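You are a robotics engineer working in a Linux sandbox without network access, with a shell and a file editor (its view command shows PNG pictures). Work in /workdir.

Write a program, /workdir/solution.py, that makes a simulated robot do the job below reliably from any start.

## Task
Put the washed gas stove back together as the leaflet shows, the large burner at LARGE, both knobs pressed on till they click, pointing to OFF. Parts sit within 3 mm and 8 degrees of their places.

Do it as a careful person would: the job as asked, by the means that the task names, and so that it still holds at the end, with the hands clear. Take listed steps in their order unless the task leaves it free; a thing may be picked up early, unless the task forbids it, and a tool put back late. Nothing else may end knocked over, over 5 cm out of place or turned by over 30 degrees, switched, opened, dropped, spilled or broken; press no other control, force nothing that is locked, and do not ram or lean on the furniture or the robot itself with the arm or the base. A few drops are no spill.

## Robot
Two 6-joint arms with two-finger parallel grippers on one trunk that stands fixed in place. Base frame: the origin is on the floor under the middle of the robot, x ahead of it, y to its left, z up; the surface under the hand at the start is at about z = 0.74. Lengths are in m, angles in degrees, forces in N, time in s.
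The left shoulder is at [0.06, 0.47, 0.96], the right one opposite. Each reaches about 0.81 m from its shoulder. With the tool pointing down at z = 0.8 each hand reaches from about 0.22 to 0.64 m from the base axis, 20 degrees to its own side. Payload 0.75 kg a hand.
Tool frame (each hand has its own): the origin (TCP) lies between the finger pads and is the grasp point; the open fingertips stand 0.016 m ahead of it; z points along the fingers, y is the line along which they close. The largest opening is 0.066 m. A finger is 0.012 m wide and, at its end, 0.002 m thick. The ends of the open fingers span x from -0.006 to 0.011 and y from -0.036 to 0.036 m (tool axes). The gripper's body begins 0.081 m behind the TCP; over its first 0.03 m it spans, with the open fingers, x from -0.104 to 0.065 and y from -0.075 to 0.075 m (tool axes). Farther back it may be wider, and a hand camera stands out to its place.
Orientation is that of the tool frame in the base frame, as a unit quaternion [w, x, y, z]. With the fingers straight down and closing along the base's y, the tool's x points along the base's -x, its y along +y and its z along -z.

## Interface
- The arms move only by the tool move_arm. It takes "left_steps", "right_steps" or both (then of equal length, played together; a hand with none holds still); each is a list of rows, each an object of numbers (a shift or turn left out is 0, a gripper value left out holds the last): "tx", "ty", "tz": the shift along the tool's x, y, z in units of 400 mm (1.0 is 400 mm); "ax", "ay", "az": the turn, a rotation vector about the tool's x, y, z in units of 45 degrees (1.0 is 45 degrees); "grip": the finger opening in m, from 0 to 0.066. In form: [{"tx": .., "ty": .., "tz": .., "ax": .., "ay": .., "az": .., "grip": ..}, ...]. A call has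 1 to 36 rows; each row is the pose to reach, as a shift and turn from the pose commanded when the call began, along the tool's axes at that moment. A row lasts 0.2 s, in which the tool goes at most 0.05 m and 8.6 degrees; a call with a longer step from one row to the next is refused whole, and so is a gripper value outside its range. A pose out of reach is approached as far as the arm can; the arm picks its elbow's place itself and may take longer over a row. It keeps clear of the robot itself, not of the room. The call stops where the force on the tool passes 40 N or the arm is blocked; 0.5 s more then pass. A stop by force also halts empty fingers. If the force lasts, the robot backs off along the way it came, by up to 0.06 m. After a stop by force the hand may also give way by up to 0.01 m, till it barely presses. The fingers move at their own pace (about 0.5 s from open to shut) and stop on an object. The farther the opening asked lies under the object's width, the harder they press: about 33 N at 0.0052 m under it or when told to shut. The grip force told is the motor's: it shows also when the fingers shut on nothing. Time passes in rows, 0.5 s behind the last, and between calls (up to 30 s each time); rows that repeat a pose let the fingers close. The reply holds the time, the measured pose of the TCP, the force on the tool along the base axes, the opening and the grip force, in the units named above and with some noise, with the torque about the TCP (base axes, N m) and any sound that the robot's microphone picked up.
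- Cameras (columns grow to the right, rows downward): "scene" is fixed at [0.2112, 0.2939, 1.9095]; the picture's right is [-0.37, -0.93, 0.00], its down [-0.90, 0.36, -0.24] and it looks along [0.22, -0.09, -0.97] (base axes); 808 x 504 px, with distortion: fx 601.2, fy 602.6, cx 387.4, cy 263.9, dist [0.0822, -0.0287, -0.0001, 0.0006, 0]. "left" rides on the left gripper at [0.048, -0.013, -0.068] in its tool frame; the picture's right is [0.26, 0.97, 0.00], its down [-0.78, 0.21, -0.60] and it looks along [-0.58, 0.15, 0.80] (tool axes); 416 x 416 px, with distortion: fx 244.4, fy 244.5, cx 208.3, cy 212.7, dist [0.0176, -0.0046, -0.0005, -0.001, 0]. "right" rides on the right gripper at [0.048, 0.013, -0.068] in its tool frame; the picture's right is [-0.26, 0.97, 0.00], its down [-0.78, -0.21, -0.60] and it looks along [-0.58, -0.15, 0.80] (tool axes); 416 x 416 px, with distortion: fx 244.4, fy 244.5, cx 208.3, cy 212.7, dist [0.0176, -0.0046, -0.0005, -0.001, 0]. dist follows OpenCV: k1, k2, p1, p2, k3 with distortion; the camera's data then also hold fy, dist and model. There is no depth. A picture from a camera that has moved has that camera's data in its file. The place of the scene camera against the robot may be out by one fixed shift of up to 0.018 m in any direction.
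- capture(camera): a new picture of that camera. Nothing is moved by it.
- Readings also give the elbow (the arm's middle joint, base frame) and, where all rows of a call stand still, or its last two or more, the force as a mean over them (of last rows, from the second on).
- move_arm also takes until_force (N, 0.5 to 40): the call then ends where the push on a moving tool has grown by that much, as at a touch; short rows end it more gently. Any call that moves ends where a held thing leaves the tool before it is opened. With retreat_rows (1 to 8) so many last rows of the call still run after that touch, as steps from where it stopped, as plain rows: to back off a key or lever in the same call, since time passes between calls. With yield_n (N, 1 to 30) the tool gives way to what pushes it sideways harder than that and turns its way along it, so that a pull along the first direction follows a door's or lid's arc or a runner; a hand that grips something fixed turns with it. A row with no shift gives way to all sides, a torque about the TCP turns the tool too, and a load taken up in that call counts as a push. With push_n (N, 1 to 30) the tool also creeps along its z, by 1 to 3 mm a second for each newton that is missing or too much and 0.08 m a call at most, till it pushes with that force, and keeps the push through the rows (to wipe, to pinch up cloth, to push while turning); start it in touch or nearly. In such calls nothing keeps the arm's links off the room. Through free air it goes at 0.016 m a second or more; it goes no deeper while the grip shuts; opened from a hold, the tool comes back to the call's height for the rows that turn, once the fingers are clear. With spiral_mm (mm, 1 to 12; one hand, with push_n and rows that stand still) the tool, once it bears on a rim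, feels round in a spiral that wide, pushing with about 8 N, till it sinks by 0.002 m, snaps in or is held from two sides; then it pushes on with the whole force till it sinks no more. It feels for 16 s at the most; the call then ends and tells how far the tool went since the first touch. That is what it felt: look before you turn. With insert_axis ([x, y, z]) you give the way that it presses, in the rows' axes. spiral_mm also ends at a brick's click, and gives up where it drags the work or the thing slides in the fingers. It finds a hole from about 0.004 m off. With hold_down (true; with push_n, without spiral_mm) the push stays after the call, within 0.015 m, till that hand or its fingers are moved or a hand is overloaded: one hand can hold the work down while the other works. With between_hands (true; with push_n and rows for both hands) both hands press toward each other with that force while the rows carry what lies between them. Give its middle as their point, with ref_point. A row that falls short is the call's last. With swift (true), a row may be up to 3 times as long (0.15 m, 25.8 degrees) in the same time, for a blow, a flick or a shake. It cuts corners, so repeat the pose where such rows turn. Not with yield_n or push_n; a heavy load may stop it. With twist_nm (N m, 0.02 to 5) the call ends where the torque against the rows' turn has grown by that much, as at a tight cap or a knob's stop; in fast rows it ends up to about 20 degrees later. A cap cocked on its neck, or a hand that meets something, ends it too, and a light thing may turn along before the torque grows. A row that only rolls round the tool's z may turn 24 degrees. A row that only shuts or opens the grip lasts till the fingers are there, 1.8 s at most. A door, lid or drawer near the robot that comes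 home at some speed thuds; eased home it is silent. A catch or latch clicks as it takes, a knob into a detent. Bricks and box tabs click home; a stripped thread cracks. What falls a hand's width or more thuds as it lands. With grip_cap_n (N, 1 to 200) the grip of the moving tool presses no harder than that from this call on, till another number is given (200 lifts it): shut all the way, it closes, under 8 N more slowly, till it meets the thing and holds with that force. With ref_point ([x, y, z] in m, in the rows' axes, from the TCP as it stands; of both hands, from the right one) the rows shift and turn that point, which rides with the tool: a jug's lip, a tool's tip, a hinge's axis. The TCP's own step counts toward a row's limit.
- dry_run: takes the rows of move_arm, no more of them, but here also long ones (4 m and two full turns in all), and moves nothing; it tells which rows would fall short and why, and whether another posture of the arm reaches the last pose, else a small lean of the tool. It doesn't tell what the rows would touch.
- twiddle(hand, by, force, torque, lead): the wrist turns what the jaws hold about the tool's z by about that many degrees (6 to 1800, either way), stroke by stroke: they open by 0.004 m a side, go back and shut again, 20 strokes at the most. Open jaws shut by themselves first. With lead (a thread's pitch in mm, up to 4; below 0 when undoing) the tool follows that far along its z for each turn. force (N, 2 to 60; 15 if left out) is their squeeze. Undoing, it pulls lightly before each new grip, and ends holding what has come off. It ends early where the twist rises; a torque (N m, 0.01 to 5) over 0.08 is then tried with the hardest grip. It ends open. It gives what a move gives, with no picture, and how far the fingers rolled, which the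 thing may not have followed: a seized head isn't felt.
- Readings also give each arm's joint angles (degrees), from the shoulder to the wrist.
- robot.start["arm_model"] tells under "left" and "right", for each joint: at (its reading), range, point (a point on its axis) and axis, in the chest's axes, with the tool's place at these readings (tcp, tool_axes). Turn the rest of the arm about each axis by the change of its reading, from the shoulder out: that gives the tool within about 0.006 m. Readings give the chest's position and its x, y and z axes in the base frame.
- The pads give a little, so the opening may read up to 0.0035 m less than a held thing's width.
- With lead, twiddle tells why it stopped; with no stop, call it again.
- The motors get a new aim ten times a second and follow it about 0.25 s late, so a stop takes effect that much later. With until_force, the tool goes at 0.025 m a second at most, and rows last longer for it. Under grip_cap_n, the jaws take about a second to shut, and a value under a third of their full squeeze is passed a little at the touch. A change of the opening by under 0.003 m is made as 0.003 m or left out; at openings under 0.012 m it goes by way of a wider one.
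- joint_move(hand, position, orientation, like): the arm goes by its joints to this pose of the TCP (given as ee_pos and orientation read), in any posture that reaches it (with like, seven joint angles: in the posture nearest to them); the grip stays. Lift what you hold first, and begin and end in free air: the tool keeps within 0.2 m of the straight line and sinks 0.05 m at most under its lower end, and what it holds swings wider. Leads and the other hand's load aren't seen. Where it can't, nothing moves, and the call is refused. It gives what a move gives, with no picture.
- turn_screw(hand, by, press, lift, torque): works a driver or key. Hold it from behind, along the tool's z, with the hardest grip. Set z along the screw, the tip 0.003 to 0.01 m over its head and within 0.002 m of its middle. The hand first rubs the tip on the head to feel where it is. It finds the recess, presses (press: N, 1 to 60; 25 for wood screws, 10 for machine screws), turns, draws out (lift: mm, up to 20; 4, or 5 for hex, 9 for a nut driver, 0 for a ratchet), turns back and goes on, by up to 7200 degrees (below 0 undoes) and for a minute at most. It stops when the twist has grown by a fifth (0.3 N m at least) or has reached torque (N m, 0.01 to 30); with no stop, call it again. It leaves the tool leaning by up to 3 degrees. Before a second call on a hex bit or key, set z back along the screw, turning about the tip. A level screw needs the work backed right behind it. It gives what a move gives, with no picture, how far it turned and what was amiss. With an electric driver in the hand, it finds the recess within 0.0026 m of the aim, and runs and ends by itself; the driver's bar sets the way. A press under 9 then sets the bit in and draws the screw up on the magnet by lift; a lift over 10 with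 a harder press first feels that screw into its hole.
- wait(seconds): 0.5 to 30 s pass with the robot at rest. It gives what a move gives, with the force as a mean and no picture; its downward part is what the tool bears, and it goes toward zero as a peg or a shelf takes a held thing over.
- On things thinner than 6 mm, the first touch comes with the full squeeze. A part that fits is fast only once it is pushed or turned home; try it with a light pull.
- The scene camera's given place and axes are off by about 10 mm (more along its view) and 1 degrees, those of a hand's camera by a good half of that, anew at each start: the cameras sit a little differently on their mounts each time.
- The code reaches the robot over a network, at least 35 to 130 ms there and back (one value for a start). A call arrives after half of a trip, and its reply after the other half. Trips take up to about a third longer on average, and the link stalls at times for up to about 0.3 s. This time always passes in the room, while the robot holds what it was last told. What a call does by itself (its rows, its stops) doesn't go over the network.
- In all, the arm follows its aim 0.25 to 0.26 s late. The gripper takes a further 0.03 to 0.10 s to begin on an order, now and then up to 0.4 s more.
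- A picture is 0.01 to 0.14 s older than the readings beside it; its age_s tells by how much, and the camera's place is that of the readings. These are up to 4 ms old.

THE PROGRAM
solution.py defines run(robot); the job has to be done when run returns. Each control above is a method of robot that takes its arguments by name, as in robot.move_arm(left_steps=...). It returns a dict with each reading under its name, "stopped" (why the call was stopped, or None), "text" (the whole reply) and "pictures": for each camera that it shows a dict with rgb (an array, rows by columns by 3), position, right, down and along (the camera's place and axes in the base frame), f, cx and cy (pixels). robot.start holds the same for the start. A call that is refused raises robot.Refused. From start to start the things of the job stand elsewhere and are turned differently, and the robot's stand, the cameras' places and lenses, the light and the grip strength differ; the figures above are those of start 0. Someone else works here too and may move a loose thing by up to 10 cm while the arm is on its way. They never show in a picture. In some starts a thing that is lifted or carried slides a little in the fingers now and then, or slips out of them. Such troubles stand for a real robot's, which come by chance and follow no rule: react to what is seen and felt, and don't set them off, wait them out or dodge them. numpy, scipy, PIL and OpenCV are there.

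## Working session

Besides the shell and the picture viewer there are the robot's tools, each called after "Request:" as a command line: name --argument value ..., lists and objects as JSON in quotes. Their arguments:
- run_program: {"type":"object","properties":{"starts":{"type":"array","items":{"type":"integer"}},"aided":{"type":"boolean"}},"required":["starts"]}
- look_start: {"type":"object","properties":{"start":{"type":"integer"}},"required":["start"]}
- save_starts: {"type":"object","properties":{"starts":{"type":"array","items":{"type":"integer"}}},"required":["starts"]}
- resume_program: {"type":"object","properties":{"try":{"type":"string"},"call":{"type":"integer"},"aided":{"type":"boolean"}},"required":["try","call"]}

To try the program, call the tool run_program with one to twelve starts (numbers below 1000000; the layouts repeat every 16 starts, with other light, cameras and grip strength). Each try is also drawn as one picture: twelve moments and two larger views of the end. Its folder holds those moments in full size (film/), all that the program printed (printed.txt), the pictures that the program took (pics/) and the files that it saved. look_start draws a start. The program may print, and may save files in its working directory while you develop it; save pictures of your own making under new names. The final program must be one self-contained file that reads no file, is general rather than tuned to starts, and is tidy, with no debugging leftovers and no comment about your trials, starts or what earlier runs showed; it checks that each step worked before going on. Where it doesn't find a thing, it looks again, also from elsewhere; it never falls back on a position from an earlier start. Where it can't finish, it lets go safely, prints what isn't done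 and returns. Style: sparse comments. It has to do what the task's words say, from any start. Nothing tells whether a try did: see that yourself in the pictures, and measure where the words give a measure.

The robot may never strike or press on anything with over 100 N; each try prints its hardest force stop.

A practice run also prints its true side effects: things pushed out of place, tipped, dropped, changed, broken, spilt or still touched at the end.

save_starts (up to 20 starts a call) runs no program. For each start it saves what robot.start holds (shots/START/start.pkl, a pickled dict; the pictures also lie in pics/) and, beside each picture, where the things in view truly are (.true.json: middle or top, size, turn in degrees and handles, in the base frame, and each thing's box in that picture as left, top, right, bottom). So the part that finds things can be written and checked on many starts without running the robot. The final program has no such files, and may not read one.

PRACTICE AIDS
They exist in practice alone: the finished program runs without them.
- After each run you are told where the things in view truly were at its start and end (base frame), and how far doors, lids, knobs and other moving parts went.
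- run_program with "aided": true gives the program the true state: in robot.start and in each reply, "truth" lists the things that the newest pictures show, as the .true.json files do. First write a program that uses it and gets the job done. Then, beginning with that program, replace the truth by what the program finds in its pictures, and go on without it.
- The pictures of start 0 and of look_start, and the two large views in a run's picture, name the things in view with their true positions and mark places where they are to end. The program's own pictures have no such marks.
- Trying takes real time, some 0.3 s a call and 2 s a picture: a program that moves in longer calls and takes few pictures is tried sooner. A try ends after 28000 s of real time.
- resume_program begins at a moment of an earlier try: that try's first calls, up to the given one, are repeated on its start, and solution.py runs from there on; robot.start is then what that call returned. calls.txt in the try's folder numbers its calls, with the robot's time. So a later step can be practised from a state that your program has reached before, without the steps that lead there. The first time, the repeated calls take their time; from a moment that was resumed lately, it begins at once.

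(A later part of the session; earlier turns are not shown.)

```bash
cd /workdir; cat src/a_geom.py src/b_vision.py
```

```text
"""Puts a two-burner gas stove back together in the order of its leaflet.

Every part is found and followed by fitting the outline of a simple solid model to
the pictures. The arms calibrate themselves on the stove first; each part is then
steered onto its seat by the hand camera and checked after it has been let go.
"""
from collections import namedtuple

import cv2
import numpy as np
from scipy.optimize import least_squares
from scipy.spatial.transform import Rotation

MM = 1e-3
DEG = np.pi / 180
BOARD_Z = 0.746
DECK = 0.0553
UP = np.array([0, 0, 1.0])


class Miss(Exception):
    """A step did not work and has to be tried afresh."""


# ---------------------------------------------------------------- poses

def rx(a):
    c, s = np.cos(a * DEG), np.sin(a * DEG)
    return np.array([[1, 0, 0], [0, c, -s], [0, s, c]])


def ry(a):
    c, s = np.cos(a * DEG), np.sin(a * DEG)
    return np.array([[c, 0, s], [0, 1, 0], [-s, 0, c]])


def rz(a):
    c, s = np.cos(a * DEG), np.sin(a * DEG)
    return np.array([[c, -s, 0], [s, c, 0], [0, 0, 1]])


def rotvec(R):
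    return Rotation.from_matrix(R).as_rotvec()


def pose(R=None, p=(0, 0, 0)):
    T = np.eye(4)
    if R is not None:
        T[:3, :3] = R
    T[:3, 3] = p
    return T


def shift(x=0.0, y=0.0, z=0.0):
    return pose(None, (x, y, z))


def inv(T):
    return pose(T[:3, :3].T, -T[:3, :3].T @ T[:3, 3])


def apply(T, X):
    return np.asarray(X, float) @ T[:3, :3].T + T[:3, 3]


def nudge(x):
    return pose(cv2.Rodrigues(np.asarray(x[3:6], float))[0], x[:3])


def twist(T):
    return np.r_[T[:3, 3], rotvec(T[:3, :3])]


def between(A, B, f):
    turn = cv2.Rodrigues(rotvec(A[:3, :3].T @ B[:3, :3]) * f)[0]
    return pose(A[:3, :3] @ turn, A[:3, 3] + f * (B[:3, 3] - A[:3, 3]))


def yaw_of(T):
    return np.arctan2(T[1, 0] - T[0, 1], T[0, 0] + T[1, 1]) / DEG


def lean_of(T):
    return np.arccos(np.clip(T[2, 2], -1, 1)) / DEG


def level(T):
    return pose(rz(yaw_of(T)), T[:3, 3])


def wrap(a, period=360):
    return (a + period / 2) % period - period / 2


def pointing(azimuth, tilt):
    """Tool axes for fingers that lean `tilt` degrees from straight down toward `azimuth`."""
    return rz(azimuth) @ ry(-tilt) @ np.diag([-1.0, 1.0, -1.0])


def spread(*sigmas):
    """Prior of a pose from three shifts in mm and three turns in degrees."""
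    return np.array(sigmas, float) * [MM, MM, MM, DEG, DEG, DEG]


def grid(*axes):
    return np.stack(np.meshgrid(*axes), -1).reshape(-1, len(axes))


# ---------------------------------------------------------------- solids (given in mm)

# How each material looks: brightness, red against blue, red against green.
ANY, BLACK, BRASS, STEEL, ALU, BOARD, BLUE, RED, WHITE, GLOSS = range(10)
LOOK = np.array([[1.15, 0.15, 0.1], [0.3, 0.12, 0.1], [0.9, 0.85, 0.4], [1.2, 0.28, 0.2],
                 [1.15, 0.2, 0.12], [1.15, -0.08, -0.1], [0.85, -0.65, -0.35],
                 [0.4, 0.6, 0.9], [1.6, 0.15, 0.1], [0.7, 0.25, 0.15]])


class Tube:
    def __init__(self, material, r, z0, z1, bore=0.0, at=(0, 0)):
        self.material = material
        self.r, self.z0, self.z1, self.bore = r * MM, z0 * MM, z1 * MM, bore * MM
        self.centre = np.array([*at, 0.0]) * MM
        n = int(np.clip(4.5 * r, 32, 220))
        a = np.arange(n) * 2 * np.pi / n
        out, along = np.c_[np.cos(a), np.sin(a), 0 * a], np.c_[-np.sin(a), np.cos(a), 0 * a]
        self.flat = bool(z1 - z0 < 0.3)
        rims = [(r, z) for r in (self.r, self.bore) if r for z in (self.z0, self.z1)[self.flat:]]
        self.points = np.vstack([out * r + [0, 0, z] for r, z in rims]) + self.centre
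        self.steps = np.vstack([along * r * 2 * np.pi / n for r, _ in rims])

    def hit(self, eye, d):
        o = eye - self.centre
        a = d[:, 0] ** 2 + d[:, 1] ** 2 + 1e-12
        b, c = (o[0] * d[:, 0] + o[1] * d[:, 1]) / a, (o[0] ** 2 + o[1] ** 2) / a
        dz = np.where(np.abs(d[:, 2]) < 1e-9, 1e-9, d[:, 2])
        ta, tb = (self.z0 - o[2]) / dz, (self.z1 - o[2]) / dz
        half = np.sqrt(np.maximum(b * b - c + self.r ** 2 / a, 0))
        t0, t1 = np.maximum(np.minimum(ta, tb), -b - half), np.minimum(np.maximum(ta, tb), -b + half)
        if self.bore:
            half = np.sqrt(np.maximum(b * b - c + self.bore ** 2 / a, 0))
            t0 = np.where(np.abs(t0 + b) < half, half - b, t0)
        return np.where((t0 < t1) & (t0 > 0), t0, np.inf)

    def edges(self, eye):
        o = eye - self.centre
        far = np.hypot(o[0], o[1])
        if self.flat or far < self.r * 1.05:
            return self.points, self.steps
        n = max(2, int((self.z1 - self.z0) / (1.2 * MM)))
        z = np.tile(self.z0 + (np.arange(n) + 0.5) / n * (self.z1 - self.z0), 2)
        a = np.repeat(np.arctan2(o[1], o[0]) + np.array([-1, 1]) * np.arccos(self.r / far), n)
        sides = np.c_[self.r * np.cos(a), self.r * np.sin(a), z] + self.centre
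        up = np.tile([0, 0, (self.z1 - self.z0) / n], (2 * n, 1))
        return np.vstack([self.points, sides]), np.vstack([self.steps, up])


class GlossyWall(Tube):
    """A wall that mirrors the ground at grazing angles, so that its foot shows only from the side."""

    def edges(self, eye):
        foot = slice(len(self.points) // 4)
        P, steps = self.points[foot], self.steps[foot]
        facing = ((eye - P)[:, :2] * P[:, :2]).sum(1) > 0.3 * self.r * np.linalg.norm(eye - P, axis=1)
        return P[facing], steps[facing]


class Box:
    """A box, or a frustum where `top` gives other x and y bounds for its upper face.

    A backdrop is seen a little farther away than it is, so that it never hides what stands on it.
    """

    def __init__(self, material, lo, hi, marks, yaw=0, top=None, backdrop=False):
        self.material, self.recess = material, 0.025 * backdrop
        x0, y0, x1, y1 = top or (lo[0], lo[1], hi[0], hi[1])
        V = [(x, y, lo[2]) for y in (lo[1], hi[1]) for x in (lo[0], hi[0])]
        V = np.array(V + [(x, y, hi[2]) for y in (y0, y1) for x in (x0, x1)]) @ rz(yaw).T * MM
        a, b, c = V[np.array([(0, 2, 4), (1, 3, 5), (0, 1, 4), (2, 3, 6), (0, 1, 2), (4, 5, 6)]).T]
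        N = np.cross(b - a, c - a)
        self.normals = N * (np.sign((N * (a - V.mean(0))).sum(1)) / np.linalg.norm(N, axis=1))[:, None]
        self.offsets = (self.normals * a).sum(1)
        runs = [(V[i], (V[i | bit] - V[i]) / n, k) for bit, n in zip((1, 2, 4), marks)
                for i in range(8) if not i & bit for k in range(n)]
        self.points = np.array([v + (k + 0.5) * e for v, e, k in runs]).reshape(-1, 3)
        self.steps = np.array([e for _, e, _ in runs]).reshape(-1, 3)

    def hit(self, eye, d):
        k = d @ self.normals.T
        t = (self.offsets - self.normals @ eye) / np.where(np.abs(k) < 1e-9, 1e-9, k)
        t0, t1 = np.where(k <= -1e-9, t, -np.inf).max(1), np.where(k > -1e-9, t, np.inf).min(1)
        return np.where((t0 < t1) & (t0 > 0), t0 + self.recess, np.inf)

    def edges(self, eye):
        return self.points, self.steps


class Turned:
    """Another solid, moved to the pose T."""

    def __init__(self, solid, T):
        self.solid, self.T, self.material, self.points = solid, T, solid.material, apply(T, solid.points)

    def hit(self, eye, d):
        return self.solid.hit(apply(inv(self.T), eye), d @ self.T[:3, :3])

    def edges(self, eye):
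        P, steps = self.solid.edges(apply(inv(self.T), eye))
        return apply(self.T, P), steps @ self.T[:3, :3].T


def finger_model(opening):
    w, body = opening / MM / 2, []
    for s in (1, -1):
        for z0, z1, marks in ((-30, 16, (8, 0, 40)), (-62, -30, (0, 0, 0))):
            ends = []
            for z in (z0, z1):
                f = (16 - z) / 46
                y = sorted((s * (w + 0.1 + 4.35 * f), s * (w + 1.85 + 19.6 * f)))
                ends.append((-2.2 - 16 * f, y[0], 7.8 + 9.4 * f, y[1]))
            body.append(Box(BLACK, (*ends[0][:2], z0), (*ends[0][2:], z1), marks, top=ends[1]))
    return body


# The stove's frame: origin in the middle of its deck, x toward its back, y to its left.
JET_X, SPINDLE_X, BURNER_Y, DOT_Y = 28.5, -87.1, 100.0, 168.0
HALF_DEPTH, HALF_WIDTH = 115.4, 200.9
LEAFLET_X = 134.0
TABLE = [Box(BOARD, (-298, -438, -62), (362, 438, -DECK / MM), (0, 0, 0), backdrop=True),
         Box(WHITE, (LEAFLET_X, -205, -56), (LEAFLET_X + 2, 205, 210), (0, 0, 0), top=(345, -205, 347, 205))]


def stove_model(large):
    x, y = HALF_DEPTH, HALF_WIDTH
    body = [Box(STEEL, (-x, -y, -5.8), (x, y, 0), (40, 70, 0), backdrop=True),
            Box(RED, (3 - x, 3 - y, -45), (x - 3, y - 3, -5.8), (0, 0, 0), backdrop=True)]
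    for s in (1, -1):
        body += [Tube(BRASS, 13.65, 0, 15.6, at=(JET_X, s * BURNER_Y)),
                 Tube(BRASS, 12.45, 15.6, 16.85, at=(JET_X, s * BURNER_Y)),
                 Tube(BLACK, 10.85, 0, 2.9, at=(SPINDLE_X, s * BURNER_Y)),
                 Tube(STEEL, 3.85, 2.9, 15.5, at=(SPINDLE_X, s * BURNER_Y)),
                 Tube(BLUE, 7.95 if s == large else 5.95, 0, 0.1, at=(SPINDLE_X, s * DOT_Y))]
    return body


class Kind:
    """A sort of part, in mm.

    period: turn in degrees after which it looks the same (0: round); grips: place of the
    fingertips, azimuth and sideways lean of the hand in the part's frame; width: thickness
    between the pads; seat: height of its foot over the deck when fitted; entry: how far over
    that it meets what guides it; farther: how much too far off its shading makes it seem there.
    """

    def __init__(self, name, body, radius, height, period, grips, width, seat, entry, farther):
        self.name, self.body, self.period = name, body, period
        self.radius, self.height, self.width = radius * MM, height * MM, width * MM
        self.grips = [(np.array(p) * MM, azimuth, lean) for p, azimuth, lean in grips]
        self.seat, self.entry, self.farther = seat * MM, entry * MM, farther * MM
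        self.material = body[0].material
        self.opening = min(0.066, self.width + 0.018)
        self.outside = np.vstack([solid.points for solid in body] + [UP * self.height])
        self.proper, self.lie, self.falls, self.steady = self, np.eye(4), [], 0

    def foot(self, T):
        return apply(T, self.outside)[:, 2].min()

    def upright(self, T):
        """The level pose that has the part's middle where it is in T."""
        middle = UP * self.height / 2
        return pose(rz(yaw_of(T)), apply(T, middle) - middle)

    def grounded(self, T):
        """The level pose on the ground that a part touches while it leans as in T."""
        return shift(z=self.foot(T) - self.foot(self.upright(T))) @ self.upright(T)

    def may_fall(self, waist, steady, leans):
        """Adds the shapes in which the part can lie after a fall, one for each lean.

        waist: height of its widest disc; steady: the greatest lean from which it drops back on its foot.
        """
        self.steady = steady
        for lean in leans:
            T = pose(ry(lean) @ rz(90)) @ shift(z=-waist * MM)
            z = apply(T, self.outside)[:, 2] / MM
            T = shift(z=-z.min() * MM) @ T
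            grips = [((0, 0, max(1.5, -z.min() - 7)), azimuth, 0) for azimuth in (0, 180)]
            fall = Kind(self.name, [Turned(solid, T) for solid in self.body], self.radius / MM, np.ptp(z),
                        360 if lean < 180 else self.period, grips, 2 * self.radius / MM, 0, 0, 0)
            fall.proper, fall.lie = self, T
            self.falls.append(fall)
        return self


# Radii of the circles that show on the underside of a burner base and of a cap.
BASE_MOUTH, CAP_STUB = 15.5, 9


def base_kind(size, r):
    body = [Tube(ALU, 19.6, 0, 17.4), Tube(ALU, r, 17.4, 23.9), Tube(ALU, 9.2, 23.9, 29.55, 5.85),
            Tube(BLACK, 5.85, 29.35, 29.45)]
    kind = Kind(size + " burner base", body, r, 29.6, 0, [((0, 0, 13.5), 0, 0)], 2 * r, 2.4, 14.3, 0.6)
    return kind.may_fall(20.6, 40, [180, np.arctan2(17.4, r - 19.6) / DEG])


def ring_kind(size, r):
    body = [Tube(BRASS, r, 0, 12.8, 11.1)]
    kind = Kind(size + " flame ring", body, r, 12.8, 0, [((0, 0, 3), 0, 0)], 2 * r, 26.4, 5.7, 0.95)
    return kind.may_fall(6.4, 72, [180, 90])


def cap_kind(size, r):
    body = [Tube(BLACK, r, 6.7, 12.9), Tube(BLACK, CAP_STUB, 0, 6.7)]
    kind = Kind(size + " burner cap", body, r, 15.5, 0, [((0, 0, 5), 0, 0)], 2 * r, 32.7, 6.5, 1.2)
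    return kind.may_fall(9.8, 72, [180])


# A pan hangs a little askew in the pinch on its rim; the hand leans so that it stays level.
PAN = Kind("drip pan", [GlossyWall(BLACK, 59.7, 3.2, 10.8, 56.7), Tube(GLOSS, 59.7, 10.8, 10.81, 56.7),
                        Tube(BLACK, 56.7, 0, 1.8, 15.25), Tube(GLOSS, 56.7, 1.8, 1.81, 15.25)], 59.7, 11.6, 0,
           [((0, 58.2, 1.5), 0, -6.5), ((0, -58.2, 1.5), 0, 6.5)], 2.5, 0, 16.7, 0.3)
SUPPORT = Kind("pan support", [Tube(BLACK, 69.1, 0, 7.2, 61.3)]
               + [Box(BLACK, (62.4, -3.7, 7.2), (68.4, 3.7, 46), (0, 0, 14), a) for a in range(0, 360, 90)]
               + [Box(BLACK, (34.7, -3.7, 46), (68.4, 3.7, 59.3), (14, 3, 6), a) for a in range(0, 360, 90)],
               69, 61, 90, [((-43, 0, 46), 0, 0)], 7.5, 0, 11.6, 0.4)
KNOB = Kind("knob", [Tube(BLACK, 18.6, 0, 5.9), Box(BLACK, (-16.9, -6.95, 5.9), (16.9, 6.95, 24.6), (20, 8, 10)),
                     Box(WHITE, (2.8, -1.7, 24.6), (16.7, 1.7, 24.8), (12, 3, 0))],
            18.6, 24.8, 360, [((0, 0, 10), 0, 0), ((0, 0, 10), 180, 0)], 14, 2.2, 13.3, 1.2).may_fall(3, 55, [180, 122])
BASES = base_kind("large", 28.1), base_kind("small", 21.05)
RINGS = ring_kind("large", 27.2), ring_kind("small", 20)
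CAPS = cap_kind("large", 29.1), cap_kind("small", 22)
# The leaflet's steps, each as (part for the large burner, part for the small one).
STEPS = [(PAN, PAN), BASES, RINGS, CAPS, (SUPPORT, SUPPORT), (KNOB, KNOB)]
KINDS = [PAN, *BASES, *RINGS, *CAPS, SUPPORT, KNOB]


# ---------------------------------------------------------------- fitting outlines
# A scene is a list of (body, pose in the camera's frame).

class Picture:
    def __init__(self, data):
        self.rgb = np.asarray(data["rgb"])
        self.size = np.array(self.rgb.shape[1::-1])
        U, _, V = np.linalg.svd(np.stack([data["right"], data["down"], data["along"]], 1))
        self.T = pose(U @ V, data["position"])
        self.K = np.array([[data["f"], 0, data["cx"]], [0, data.get("fy", data["f"]), data["cy"]], [0, 0, 1.0]])
        self.dist = np.array(data.get("dist", np.zeros(5)), float)
        r, g, b = cv2.split(cv2.GaussianBlur(self.rgb.astype(np.float32), (0, 0), 0.7))
        total = r + g + b
        self.look = np.dstack([total / 300, 2 * (r - b) / (total + 40), 3 * (r - g) / (total + 40)])

    def pixels(self, X):
        z = np.maximum(X[..., 2], 1e-3)
        x, y = np.clip(X[..., 0] / z, -1.3, 1.3), np.clip(X[..., 1] / z, -1.3, 1.3)
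        k1, k2, p1, p2, k3 = self.dist
        r2 = x * x + y * y
        g = 1 + r2 * (k1 + r2 * (k2 + r2 * k3))
        u, v = x * g + 2 * p1 * x * y + p2 * (r2 + 2 * x * x), y * g + p1 * (r2 + 2 * y * y) + 2 * p2 * x * y
< truncated lines 358-435 >
...s a body at all shifts and turns, given in its own frame; gives the best move."""
    soft = cv2.GaussianBlur(pic.look, (0, 0), blur)
    gx, gy = (cv2.Sobel(soft, -1, *k, scale=0.3 * blur) for k in ((1, 0), (0, 1)))
    body, T = scene[index]
    best, move = -1.0, np.eye(4)
    for turn in turns:
        o = Outline(pic, scene[:index] + [(body, T @ turn)] + scene[index + 1:], index)
        if len(o.P) < 8:
            continue
        k = slice(None, None, 1 + len(o.P) // 250)
        uv = pic.pixels(apply(T, apply(turn, o.P[k])[None] + shifts[:, None]))
        change = sample(gx, uv) * o.normal[k, :1] + sample(gy, uv) * o.normal[k, 1:]
        g = np.tanh(strength(change, o.jump[k]) / 0.3) * pic.within(uv, 1)
        score = g @ o.span[k] / (o.span[k].sum() + 5)
        if score.max() > best:
            best, move = score.max(), shift(*shifts[score.argmax()]) @ turn
    return move


class Fit:
    """Robust fit of the parameters x of build(x), a scene whose first `count` bodies are measured.

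    sigma: the prior's spread for each parameter, or a square root of its covariance;
    match[i]: share of body i's outline that lies on an edge; seen[i]: length of that outline.
    """

    def __init__(self, pic, build, sigma, count=1, reaches=(6, 4, 3, 2), start=None):
        unit, root = np.eye(len(sigma)), sigma if sigma.ndim == 2 else np.diag(sigma)
        u, H = np.zeros(len(sigma)) if start is None else np.linalg.pinv(root) @ start, unit
        for reach in reaches:
            self.match, self.seen = np.zeros(count), np.zeros(count)
            scene = build(root @ u)
            outlines = [o for o in (Outline(pic, scene, i) for i in range(count)) if len(o.P)]
            if not outlines:
                break
            for o in outlines:
                o.seek(pic, reach)

            def misfit(u):
                scene = build(root @ u)
                return np.concatenate([o.misfit(pic, scene) for o in outlines])

            r, weight = misfit(u), np.concatenate([o.weight / (1 + o.weight.sum() / 100) for o in outlines])
            J = np.stack([(misfit(u + 1e-3 * e) - r) * 1e3 for e in unit], 1)
            step = np.zeros(len(u))
            for scale in np.geomspace(reach, max(0.6, reach / 5), 6):
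                w = weight / (1 + ((r + J @ step) / scale) ** 2) ** 2 / 1.2 ** 2
                H = J.T @ (J * w[:, None]) + unit
                step = -np.linalg.solve(H, J.T @ (w * r) + u)
            u = u + step
            scene = build(root @ u)
            for o in outlines:
                self.seen[o.index] = o.span.sum()
                self.match[o.index] = o.weight @ (np.abs(o.misfit(pic, scene)) < 1) / (o.span.sum() + 3)
        self.x, self.cov = root @ u, root @ np.linalg.inv(H) @ root.T
        self.scene = build(self.x)


def fit_body(pic, body, T, others, sigma, reaches=(6, 4, 3, 2)):
    """Refines the pose T (camera frame) of one body among others that stay."""
    fit = Fit(pic, lambda x: [(body, T @ nudge(x))] + others, sigma, 1, reaches)
    return fit.scene[0][1], fit


def blue_spots(pic, count=10):
    """Small spots that are bluer than all round them, as (pixel, amount of blue), strongest first."""
    warm = cv2.GaussianBlur(pic.look[..., 1], (0, 0), 0.8)
    around = [cv2.warpAffine(cv2.GaussianBlur(warm, (0, 0), 1.2), np.c_[np.eye(2), 7 * rz(a)[:2, 0]], warm.shape[::-1],
                             borderMode=cv2.BORDER_REPLICATE) for a in range(0, 360, 45)]
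    score = (np.sort(around, 0)[1] - warm) * (pic.look[..., 0] > 0.3)
    spots = []
    while len(spots) < count and score.max() > 0.15:
        v, u = np.unravel_index(score.argmax(), score.shape)
        patch = cv2.getRectSubPix(warm, (13, 13), (float(u), float(v)))
        blue = np.maximum(np.median([a[v, u] for a in around]) - patch - 0.05, 0)
        spots.append((np.array([u, v]) + blue.ravel() @ grid(np.arange(-6, 7), np.arange(-6, 7)) / blue.sum(), blue.sum()))
        cv2.circle(score, (int(u), int(v)), 8, 0, -1)
    return spots


def find_stove(pic, camera, others):
    """Finds the two blue dots of the deck; the bigger one marks LARGE. Gives (match, pose, side)."""
    dots = []
    for uv, area in blue_spots(pic):
        ray = camera[:3, :3] @ pic.rays(uv)[0]
        depth = (BOARD_Z + DECK - camera[2, 3]) / ray[2]
        dots.append((camera[:3, 3] + ray * depth, area * depth ** 2 / -ray[2]))
    best = 0.0, None, 1
    for left, left_area in dots:
        for right, right_area in dots:
            d = left - right
            if abs(np.linalg.norm(d) - 2 * DOT_Y * MM) < 0.04:
                large = 1 if left_area > right_area else -1
                T = pose(rz(np.arctan2(-d[0], d[1]) / DEG), (left + right) / 2) @ shift(-SPINDLE_X * MM)
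                T, fit = fit_body(pic, stove_model(large), inv(camera) @ T, others + [(TABLE, inv(camera) @ T)],
                                  spread(10, 10, 15, 1.5, 1.5, 2), (8, 6, 4, 3, 2))
                best = max(best, (fit.match[0], camera @ T, large), key=lambda b: b[0])
    return best


def fit_stove(pic, body, T, others, across):
    """Searches `across` mm round the stove's pose T (camera frame) and fits it there."""
    steps = np.arange(-across, across + 1, 3) * MM
    scene = [(body, T), (TABLE, T)] + others
    T = T @ scan(pic, scene, 0, grid(steps, steps, [0]), turns_about(UP, np.arange(-6, 7, 2)), 3.0)
    return Fit(pic, lambda x: [(body, T @ nudge(x)), (TABLE, T @ nudge(x))] + others,
               spread(20, 20, 20, 4, 4, 4), 1, (14, 10, 6, 4, 3, 2))


class TopView:
    """A picture laid flat on a level plane, with what each spot looks like."""
    CELL = 2 * MM

    def __init__(self, pic, camera, z, others):
        self.xs, self.ys = np.arange(0.16, 1.0, self.CELL), np.arange(-0.7, 0.9, self.CELL)
        X = apply(inv(camera), np.stack(np.broadcast_arrays(self.xs[:, None], self.ys[None], z), -1))
        uv = pic.pixels(X)
        shown = (X[..., 2] > 0.03) & pic.within(uv, 2)
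        coarse = grid(np.arange(0, pic.size[0], 4.0), np.arange(0, pic.size[1], 4.0))
        hidden = np.isfinite(cast(others, pic.rays(coarse))[0]).reshape(-1, len(np.arange(0, pic.size[0], 4)))
        shown &= sample(cv2.dilate(hidden.astype(np.float32), np.ones((3, 3))), uv / 4) < 0.5
        bright, warm, _ = cv2.split(sample(pic.look, uv))
        bluish = shown & (warm < 0.06) & (bright > 0.6)
        light, tint = (np.median(bright[bluish]), np.median(warm[bluish])) if bluish.sum() > 500 else (1.15, -0.08)
        black = np.clip((0.62 - bright / light) / 0.15, 0, 1)
        brass = np.clip((warm - tint - 0.55) / 0.2, 0, 1) * (bright > 0.35 * light)
        alu = np.clip((warm - tint - 0.07) / 0.08, 0, 1) * (1 - black) * (1 - brass)
        self.maps = {m: (v * shown).astype(np.float32) for m, v in ((BLACK, black), (BRASS, brass), (ALU, alu))}
        self.board = (shown * np.clip(1 - black - brass - alu, 0, 1)).astype(np.float32)

    def mean_over(self, image, inner, outer):
        n = int(outer / self.CELL) + 1
        r = np.hypot(*np.mgrid[-n:n + 1, -n:n + 1]) * self.CELL
        ring = ((r >= inner) & (r <= outer)).astype(np.float32)
        return cv2.filter2D(image, -1, ring / ring.sum(), borderType=cv2.BORDER_CONSTANT)

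    def candidates(self, kind, count=5):
        """Spots where a disc or ring of the part's colour and size lies, best first."""
        own, r = self.maps[kind.material], kind.radius
        inner = {SUPPORT: 0.061, PAN: 0.02}.get(kind, 0.012 if kind in RINGS else 0)
        score = self.mean_over(own, inner, r - MM) - self.mean_over(own, r + 3 * MM, r + 9 * MM)
        if kind is SUPPORT:
            score -= self.mean_over(own, 0.02, 0.055)
        score *= np.clip(0.4 + self.mean_over(self.board, r + 3 * MM, r + 15 * MM), 0, 1)
        spots = []
        while len(spots) < count and score.max() > 0.2:
            i, j = np.unravel_index(score.argmax(), score.shape)
            spots.append((score[i, j], self.xs[i], self.ys[j]))
            cv2.circle(score, (int(j), int(i)), int(r / self.CELL), 0, -1)
        return spots


def home_in(pic, kind, T, others, across, sigma, heights=(0,), turns=None):
    """Searches `across` mm round a part's pose T (camera frame), at each height, and keeps the best fit."""
    if turns is None:
        turns = turns_about(UP, np.arange(0, kind.period or 1, 7.5 if kind is SUPPORT else 15))
    far = T[2, 3] > 0.5
    cell = max(1.5, 1.25 * T[2, 3] / pic.K[0, 0] / MM)
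    steps = np.arange(-across, across + 0.1, cell)
    sigma = sigma * [1, 1, 1, 1, 1, 1 if kind.period else 0]
    fits = []
    for height in heights:
        move = scan(pic, [(kind.body, T)] + others, 0, grid(steps, steps, [height]) * MM, turns, 1.0 if far else 1.5)
        fits.append(fit_body(pic, kind.body, T @ move, others, sigma, (3, 2, 2) if far else (6, 4, 3, 2)))
    return max(fits, key=lambda f: f[1].match[0] - ((inv(T) @ f[0])[2, 3] / 0.02) ** 2)


def home_in_askew(pic, kind, T, others, across):
    """Like home_in, for a part that leans on something, with one side on the ground at T."""
    sigma = spread(5, 5, 4, 6, 6, 12 if kind.period else 0)
    yaws = turns_about(UP, np.arange(0, kind.period or 1, 15 if kind is SUPPORT else 30))
    leans = [turn for a in range(0, 360, 60) for turn in turns_about(rz(a)[0], [10] if kind.radius > 0.04 else [13, 32])]
    fits = [home_in(pic, kind, T, others, across, sigma, turns=[shift(z=-kind.foot(lean)) @ lean @ yaw for yaw in yaws])
            for lean in leans]
    return fit_body(pic, kind.body, max(fits, key=lambda f: f[1].match[0] * min(f[1].seen[0], 40))[0], others, sigma)


def home_in_anyhow(pic, kind, T, others, across, heights=(-4, 0, 4)):
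    """The level fit of a part or, unless it lies on its side, the leaning one where that is clearly better."""
    flat = home_in(pic, kind, T, others, across, spread(4, 4, 3, 1, 1, 6), heights)
    if flat[1].match[0] > 0.85 or 0 < lean_of(kind.lie) < 179:
        return flat
    askew = home_in_askew(pic, kind, T, others, across)
    return askew if askew[1].match[0] > flat[1].match[0] + 0.09 and askew[1].seen[0] > 0.6 * flat[1].seen[0] else flat


def filled(pic, kind, T, others):
    """Share of what would show of a part at T (camera frame) that has the part's colour; less if it is mostly hidden."""
    steps = np.linspace(-1.3, 1.3, 40) * kind.radius
    uv = pic.pixels(apply(T, grid(steps, steps, [kind.height / 2])))
    rays = pic.rays(uv)
    depth = np.where(pic.within(uv), cast([(kind.body, T)], rays)[0], np.inf)
    behind, material = cast(others, rays)
    own = depth < behind
    bright, warm, _ = sample(pic.look, uv[None])[0].T
    black, brass = bright < 0.55 * np.percentile(pic.look[..., 0], 75), warm > 0.65
    board = warm[~own & (material == BOARD)]
    bluish = warm < (np.median(board) + 0.05 if len(board) > 50 else -np.inf)
    coloured = own & {BLACK: black, BRASS: brass, ALU: ~(black | brass | bluish)}[kind.material]
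    return coloured.sum() / (max(own.sum(), 0.6 * np.isfinite(depth).sum()) + 5)


def changed(before, after, kind, T):
    """Tells whether two pictures of one camera differ where a part at T (camera frame) would show."""
    steps = np.linspace(-0.9, 0.9, 13) * kind.radius
    uv = after.pixels(apply(T, grid(steps, steps, [kind.height / 2])))[None]
    return np.linalg.norm(sample(after.look, uv) - sample(before.look, uv), axis=-1).mean() > 0.05


def unrolled(pic, T, r, z, angles):
    """Log brightness on circles about the z axis of T (camera frame): a row for each radius r or height z, in mm."""
    r, z = np.reshape(r, (-1, 1)), np.reshape(z, (-1, 1))
    X = np.stack(np.broadcast_arrays(r * np.cos(angles), r * np.sin(angles), z), -1) * MM
    return np.log(sample(pic.look[..., 0], pic.pixels(apply(T, X))) + 0.05)


def circle_shows(pic, T, radius):
    """Tells whether a circle of this radius in mm shows in the plane of T (camera frame), near its origin."""
    steps, best = np.arange(-2, 2.1, 0.5) * MM, 0.0
    for move in grid(steps, steps, [0]):
        rows = unrolled(pic, T @ shift(*move), radius + np.arange(-4, 4.1, 0.5), 0, np.arange(48) * np.pi / 24)
        edge = np.abs(rows[2:] - rows[:-2])
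        best = max(best, np.median(edge[7]) / (np.median(edge[[0, 1, 2, -3, -2, -1]]) + 0.01))
    return best > 2


def ports_end_short(pic, T, radius):
    """Tells whether a flame ring's ports stop short of its upper face, as they do when it is upside down."""
    eye = inv(T)[:3, 3]
    rows = unrolled(pic, T, radius / MM, [7.5, 8, 8.5, 9, 10.75, 11.25],
                    np.arctan2(eye[1], eye[0]) + np.linspace(-0.8, 0.8, 100))
    rows -= cv2.blur(rows, (17, 1))
    middle, top = rows[:4].mean(0), rows[4:].mean(0)
    return eye[2] < np.hypot(*eye[:2]) and middle.std() > 0.03 and top @ middle < 0.22 * middle @ middle


def how_it_lies(pic, kind, T, others):
    """The shape in which a part lies on the ground near T (camera frame), and its pose."""
    ways = [(shape, *home_in_anyhow(pic, shape, T, others, 18)) for shape in [kind] + kind.falls]
    # The outline hardly tells a round part from its upside-down shape; its details do.
    if kind in RINGS:
        del ways[0 if ports_end_short(pic, ways[0][1], kind.radius) else 1]
    elif kind in BASES + CAPS:
        del ways[0 if circle_shows(pic, ways[1][1] @ ways[1][0].lie, CAP_STUB if kind in CAPS else BASE_MOUTH) else 1]
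    shape, found, fit = max(ways, key=lambda f: (f[2].match[0] - 0.25) * f[2].seen[0])
    return (shape, found) if fit.match[0] > 0.3 and fit.seen[0] > 30 else (kind, T)


def jet_shows(pic, jet):
    """Tells whether the brass side of the jet (camera frame) is in view, as it is once a pan is down."""
    eye = inv(jet)[:3, 3]
    a, z = grid(np.arctan2(eye[1], eye[0]) + np.linspace(-0.7, 0.7, 7), np.arange(5, 13, 1.5)).T
    uv = pic.pixels(apply(jet, np.c_[13.65 * np.cos(a), 13.65 * np.sin(a), z] * MM))
    r, g, b = np.median(sample(pic.rgb.astype(np.float32), uv[None])[0], 0)
    return (r - b) / (r + g + b + 3) > 0.37


def find_parts(pic, camera, others, backdrop, kinds):
    """What looks like parts that stand on the board, as (score, kind, pose)."""
    view, found = TopView(pic, camera, BOARD_Z + 0.014, others + [(TABLE[1:], backdrop[1])]), []
    for kind in kinds:
        for score, x, y in view.candidates(kind):
            T, fit = home_in(pic, kind, inv(camera) @ shift(x, y, BOARD_Z), others + [backdrop], 9,
                             spread(5, 5, 2, 0.3, 0.3, 8))
            if fit.match[0] > 0.25 and fit.seen[0] > 10 and fit.match[0] + score > 0.9:
                found.append((fit.match[0] + score, kind.proper, level(camera @ T)))
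    return found


def distinct(found):
    """Keeps the best of finds that overlap, best first."""
    kept = []
    for score, kind, T in sorted(found, key=lambda f: -f[0]):
        if all(np.linalg.norm((T - U)[:2, 3]) > 0.75 * (kind.radius + k.radius) for _, k, U in kept):
            kept.append((score, kind, T))
    return kept
```

```bash
cd /workdir; sed -n 1,100p src/b_vision.py
```

```text
# ---------------------------------------------------------------- fitting outlines
# A scene is a list of (body, pose in the camera's frame).

class Picture:
    def __init__(self, data):
        self.rgb = np.asarray(data["rgb"])
        self.size = np.array(self.rgb.shape[1::-1])
        U, _, V = np.linalg.svd(np.stack([data["right"], data["down"], data["along"]], 1))
        self.T = pose(U @ V, data["position"])
        self.K = np.array([[data["f"], 0, data["cx"]], [0, data.get("fy", data["f"]), data["cy"]], [0, 0, 1.0]])
        self.dist = np.array(data.get("dist", np.zeros(5)), float)
        r, g, b = cv2.split(cv2.GaussianBlur(self.rgb.astype(np.float32), (0, 0), 0.7))
        total = r + g + b
        self.look = np.dstack([total / 300, 2 * (r - b) / (total + 40), 3 * (r - g) / (total + 40)])

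    def pixels(self, X):
        z = np.maximum(X[..., 2], 1e-3)
        x, y = np.clip(X[..., 0] / z, -1.3, 1.3), np.clip(X[..., 1] / z, -1.3, 1.3)
        k1, k2, p1, p2, k3 = self.dist
        r2 = x * x + y * y
        g = 1 + r2 * (k1 + r2 * (k2 + r2 * k3))
        u, v = x * g + 2 * p1 * x * y + p2 * (r2 + 2 * x * x), y * g + p1 * (r2 + 2 * y * y) + 2 * p2 * x * y
        return np.stack([self.K[0, 0] * u + self.K[0, 2], self.K[1, 1] * v + self.K[1, 2]], -1)

    def rays(self, uv):
        xy = cv2.undistortPoints(np.asarray(uv, float).reshape(-1, 1, 2), self.K, self.dist).reshape(-1, 2)
        return np.c_[xy, np.ones(len(xy))]

    def within(self, uv, border=4):
        return ((uv > border) & (uv < self.size - 1 - border)).all(-1)


def sample(image, uv):
    return cv2.remap(image, uv.astype(np.float32), None, cv2.INTER_LINEAR, borderMode=cv2.BORDER_REPLICATE)


def cast(scene, rays):
    depth, material = np.full(len(rays), np.inf), np.full(len(rays), ANY)
    for body, T in scene:
        eye, d = inv(T)[:3, 3], rays @ T[:3, :3]
        for solid in body:
            t = solid.hit(eye, d)
            nearer = t < depth
            depth[nearer], material[nearer] = t[nearer], solid.material
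    return depth, material


def strength(change, jump):
    """How well a change of look answers an expected one. Gloss can reverse a change of brightness."""
    answer = (change * jump).sum(-1)
    return np.maximum(answer, (jump[..., 0] != 0) * (0.5 * np.linalg.norm(change, axis=-1) - 0.01))


class Outline:
    """The edge points of one body that should show, with the change of look across each."""

    def __init__(self, pic, scene, index):
        body, T = scene[index]
        eye = inv(T)[:3, 3]
        P, steps = map(np.vstack, zip(*(solid.edges(eye) for solid in body)))
        X = apply(T, P)
        uv = pic.pixels(X)
        along = (pic.pixels(apply(T, P + 0.01 * steps)) - uv) * 100
        length = np.linalg.norm(along, axis=1) + 1e-9
        normal, jump = np.c_[-along[:, 1], along[:, 0]] / length[:, None], np.zeros_like(P)
        k = np.flatnonzero((X[:, 2] > 0.02) & pic.within(uv))
        if len(k):
            rays = np.vstack([X[k] / X[k, 2:], pic.rays(uv[k] + 0.25 * normal[k]), pic.rays(uv[k] - 0.25 * normal[k])])
            depth, material = (a.reshape(3, -1) for a in cast(scene, rays))
            jump[k] = LOOK[material[1]] - LOOK[material[2]] + [1e-6, 0, 0]
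            jump[k[np.isin(material[1:], (RED, BLUE)).any(0)], 0] = 0
            k = k[(depth[0] > X[k, 2] - 0.6 * MM) & (np.linalg.norm(jump[k], axis=1) > 0.25)]
        self.index, self.P, self.uv, self.normal = index, P[k], uv[k], normal[k]
        self.jump = jump[k] / (jump[k] ** 2).sum(1)[:, None]
        self.span = np.minimum(length[k] / 2.5, 1)

    def seek(self, pic, reach):
        """Finds the best edge within `reach` pixels across each point."""
        s = np.arange(-reach - 1, reach + 1.01, 0.5)
        line = self.uv[:, None] + s[None, :, None] * self.normal[:, None]
        side = self.normal[:, None, ::-1] * [1, -1]
        profile = sum(sample(pic.look, line + a * side) for a in (-1, 0, 1)) / 3
        g, s = strength(profile[:, 2:] - profile[:, :-2], self.jump[:, None]), s[1:-1]
        peaks = g[:, 1:-1] * ((g[:, 1:-1] >= g[:, 2:]) & (g[:, 1:-1] > g[:, :-2]))
        rows, j = np.arange(len(g)), np.argmax(np.tanh(peaks / 0.22) * np.exp(-0.7 * (s[1:-1] / reach) ** 2), 1)
        a, b, c = g[rows, j], g[rows, j + 1], g[rows, j + 2]
        offset = s[j + 1] + 0.25 * np.clip((a - c) / np.minimum(a - 2 * b + c, -1e-6), -1, 1)
        self.found = self.uv + offset[:, None] * self.normal
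        self.weight = np.clip(peaks[rows, j] / 0.15 - 0.25, 0, 1) * self.span

    def misfit(self, pic, scene):
        return ((pic.pixels(apply(scene[self.index][1], self.P)) - self.found) * self.normal).sum(1)


def turns_about(axis, angles, centre=(0, 0, 0)):
    return [shift(*centre) @ nudge(np.r_[0, 0, 0, np.multiply(axis, a * DEG)]) @ inv(shift(*centre)) for a in angles]


def scan(pic, scene, index, shifts, turns=(np.eye(4),), blur=1.5):
    """Tries a body at all shifts and turns, given in its own frame; gives the best move."""
```

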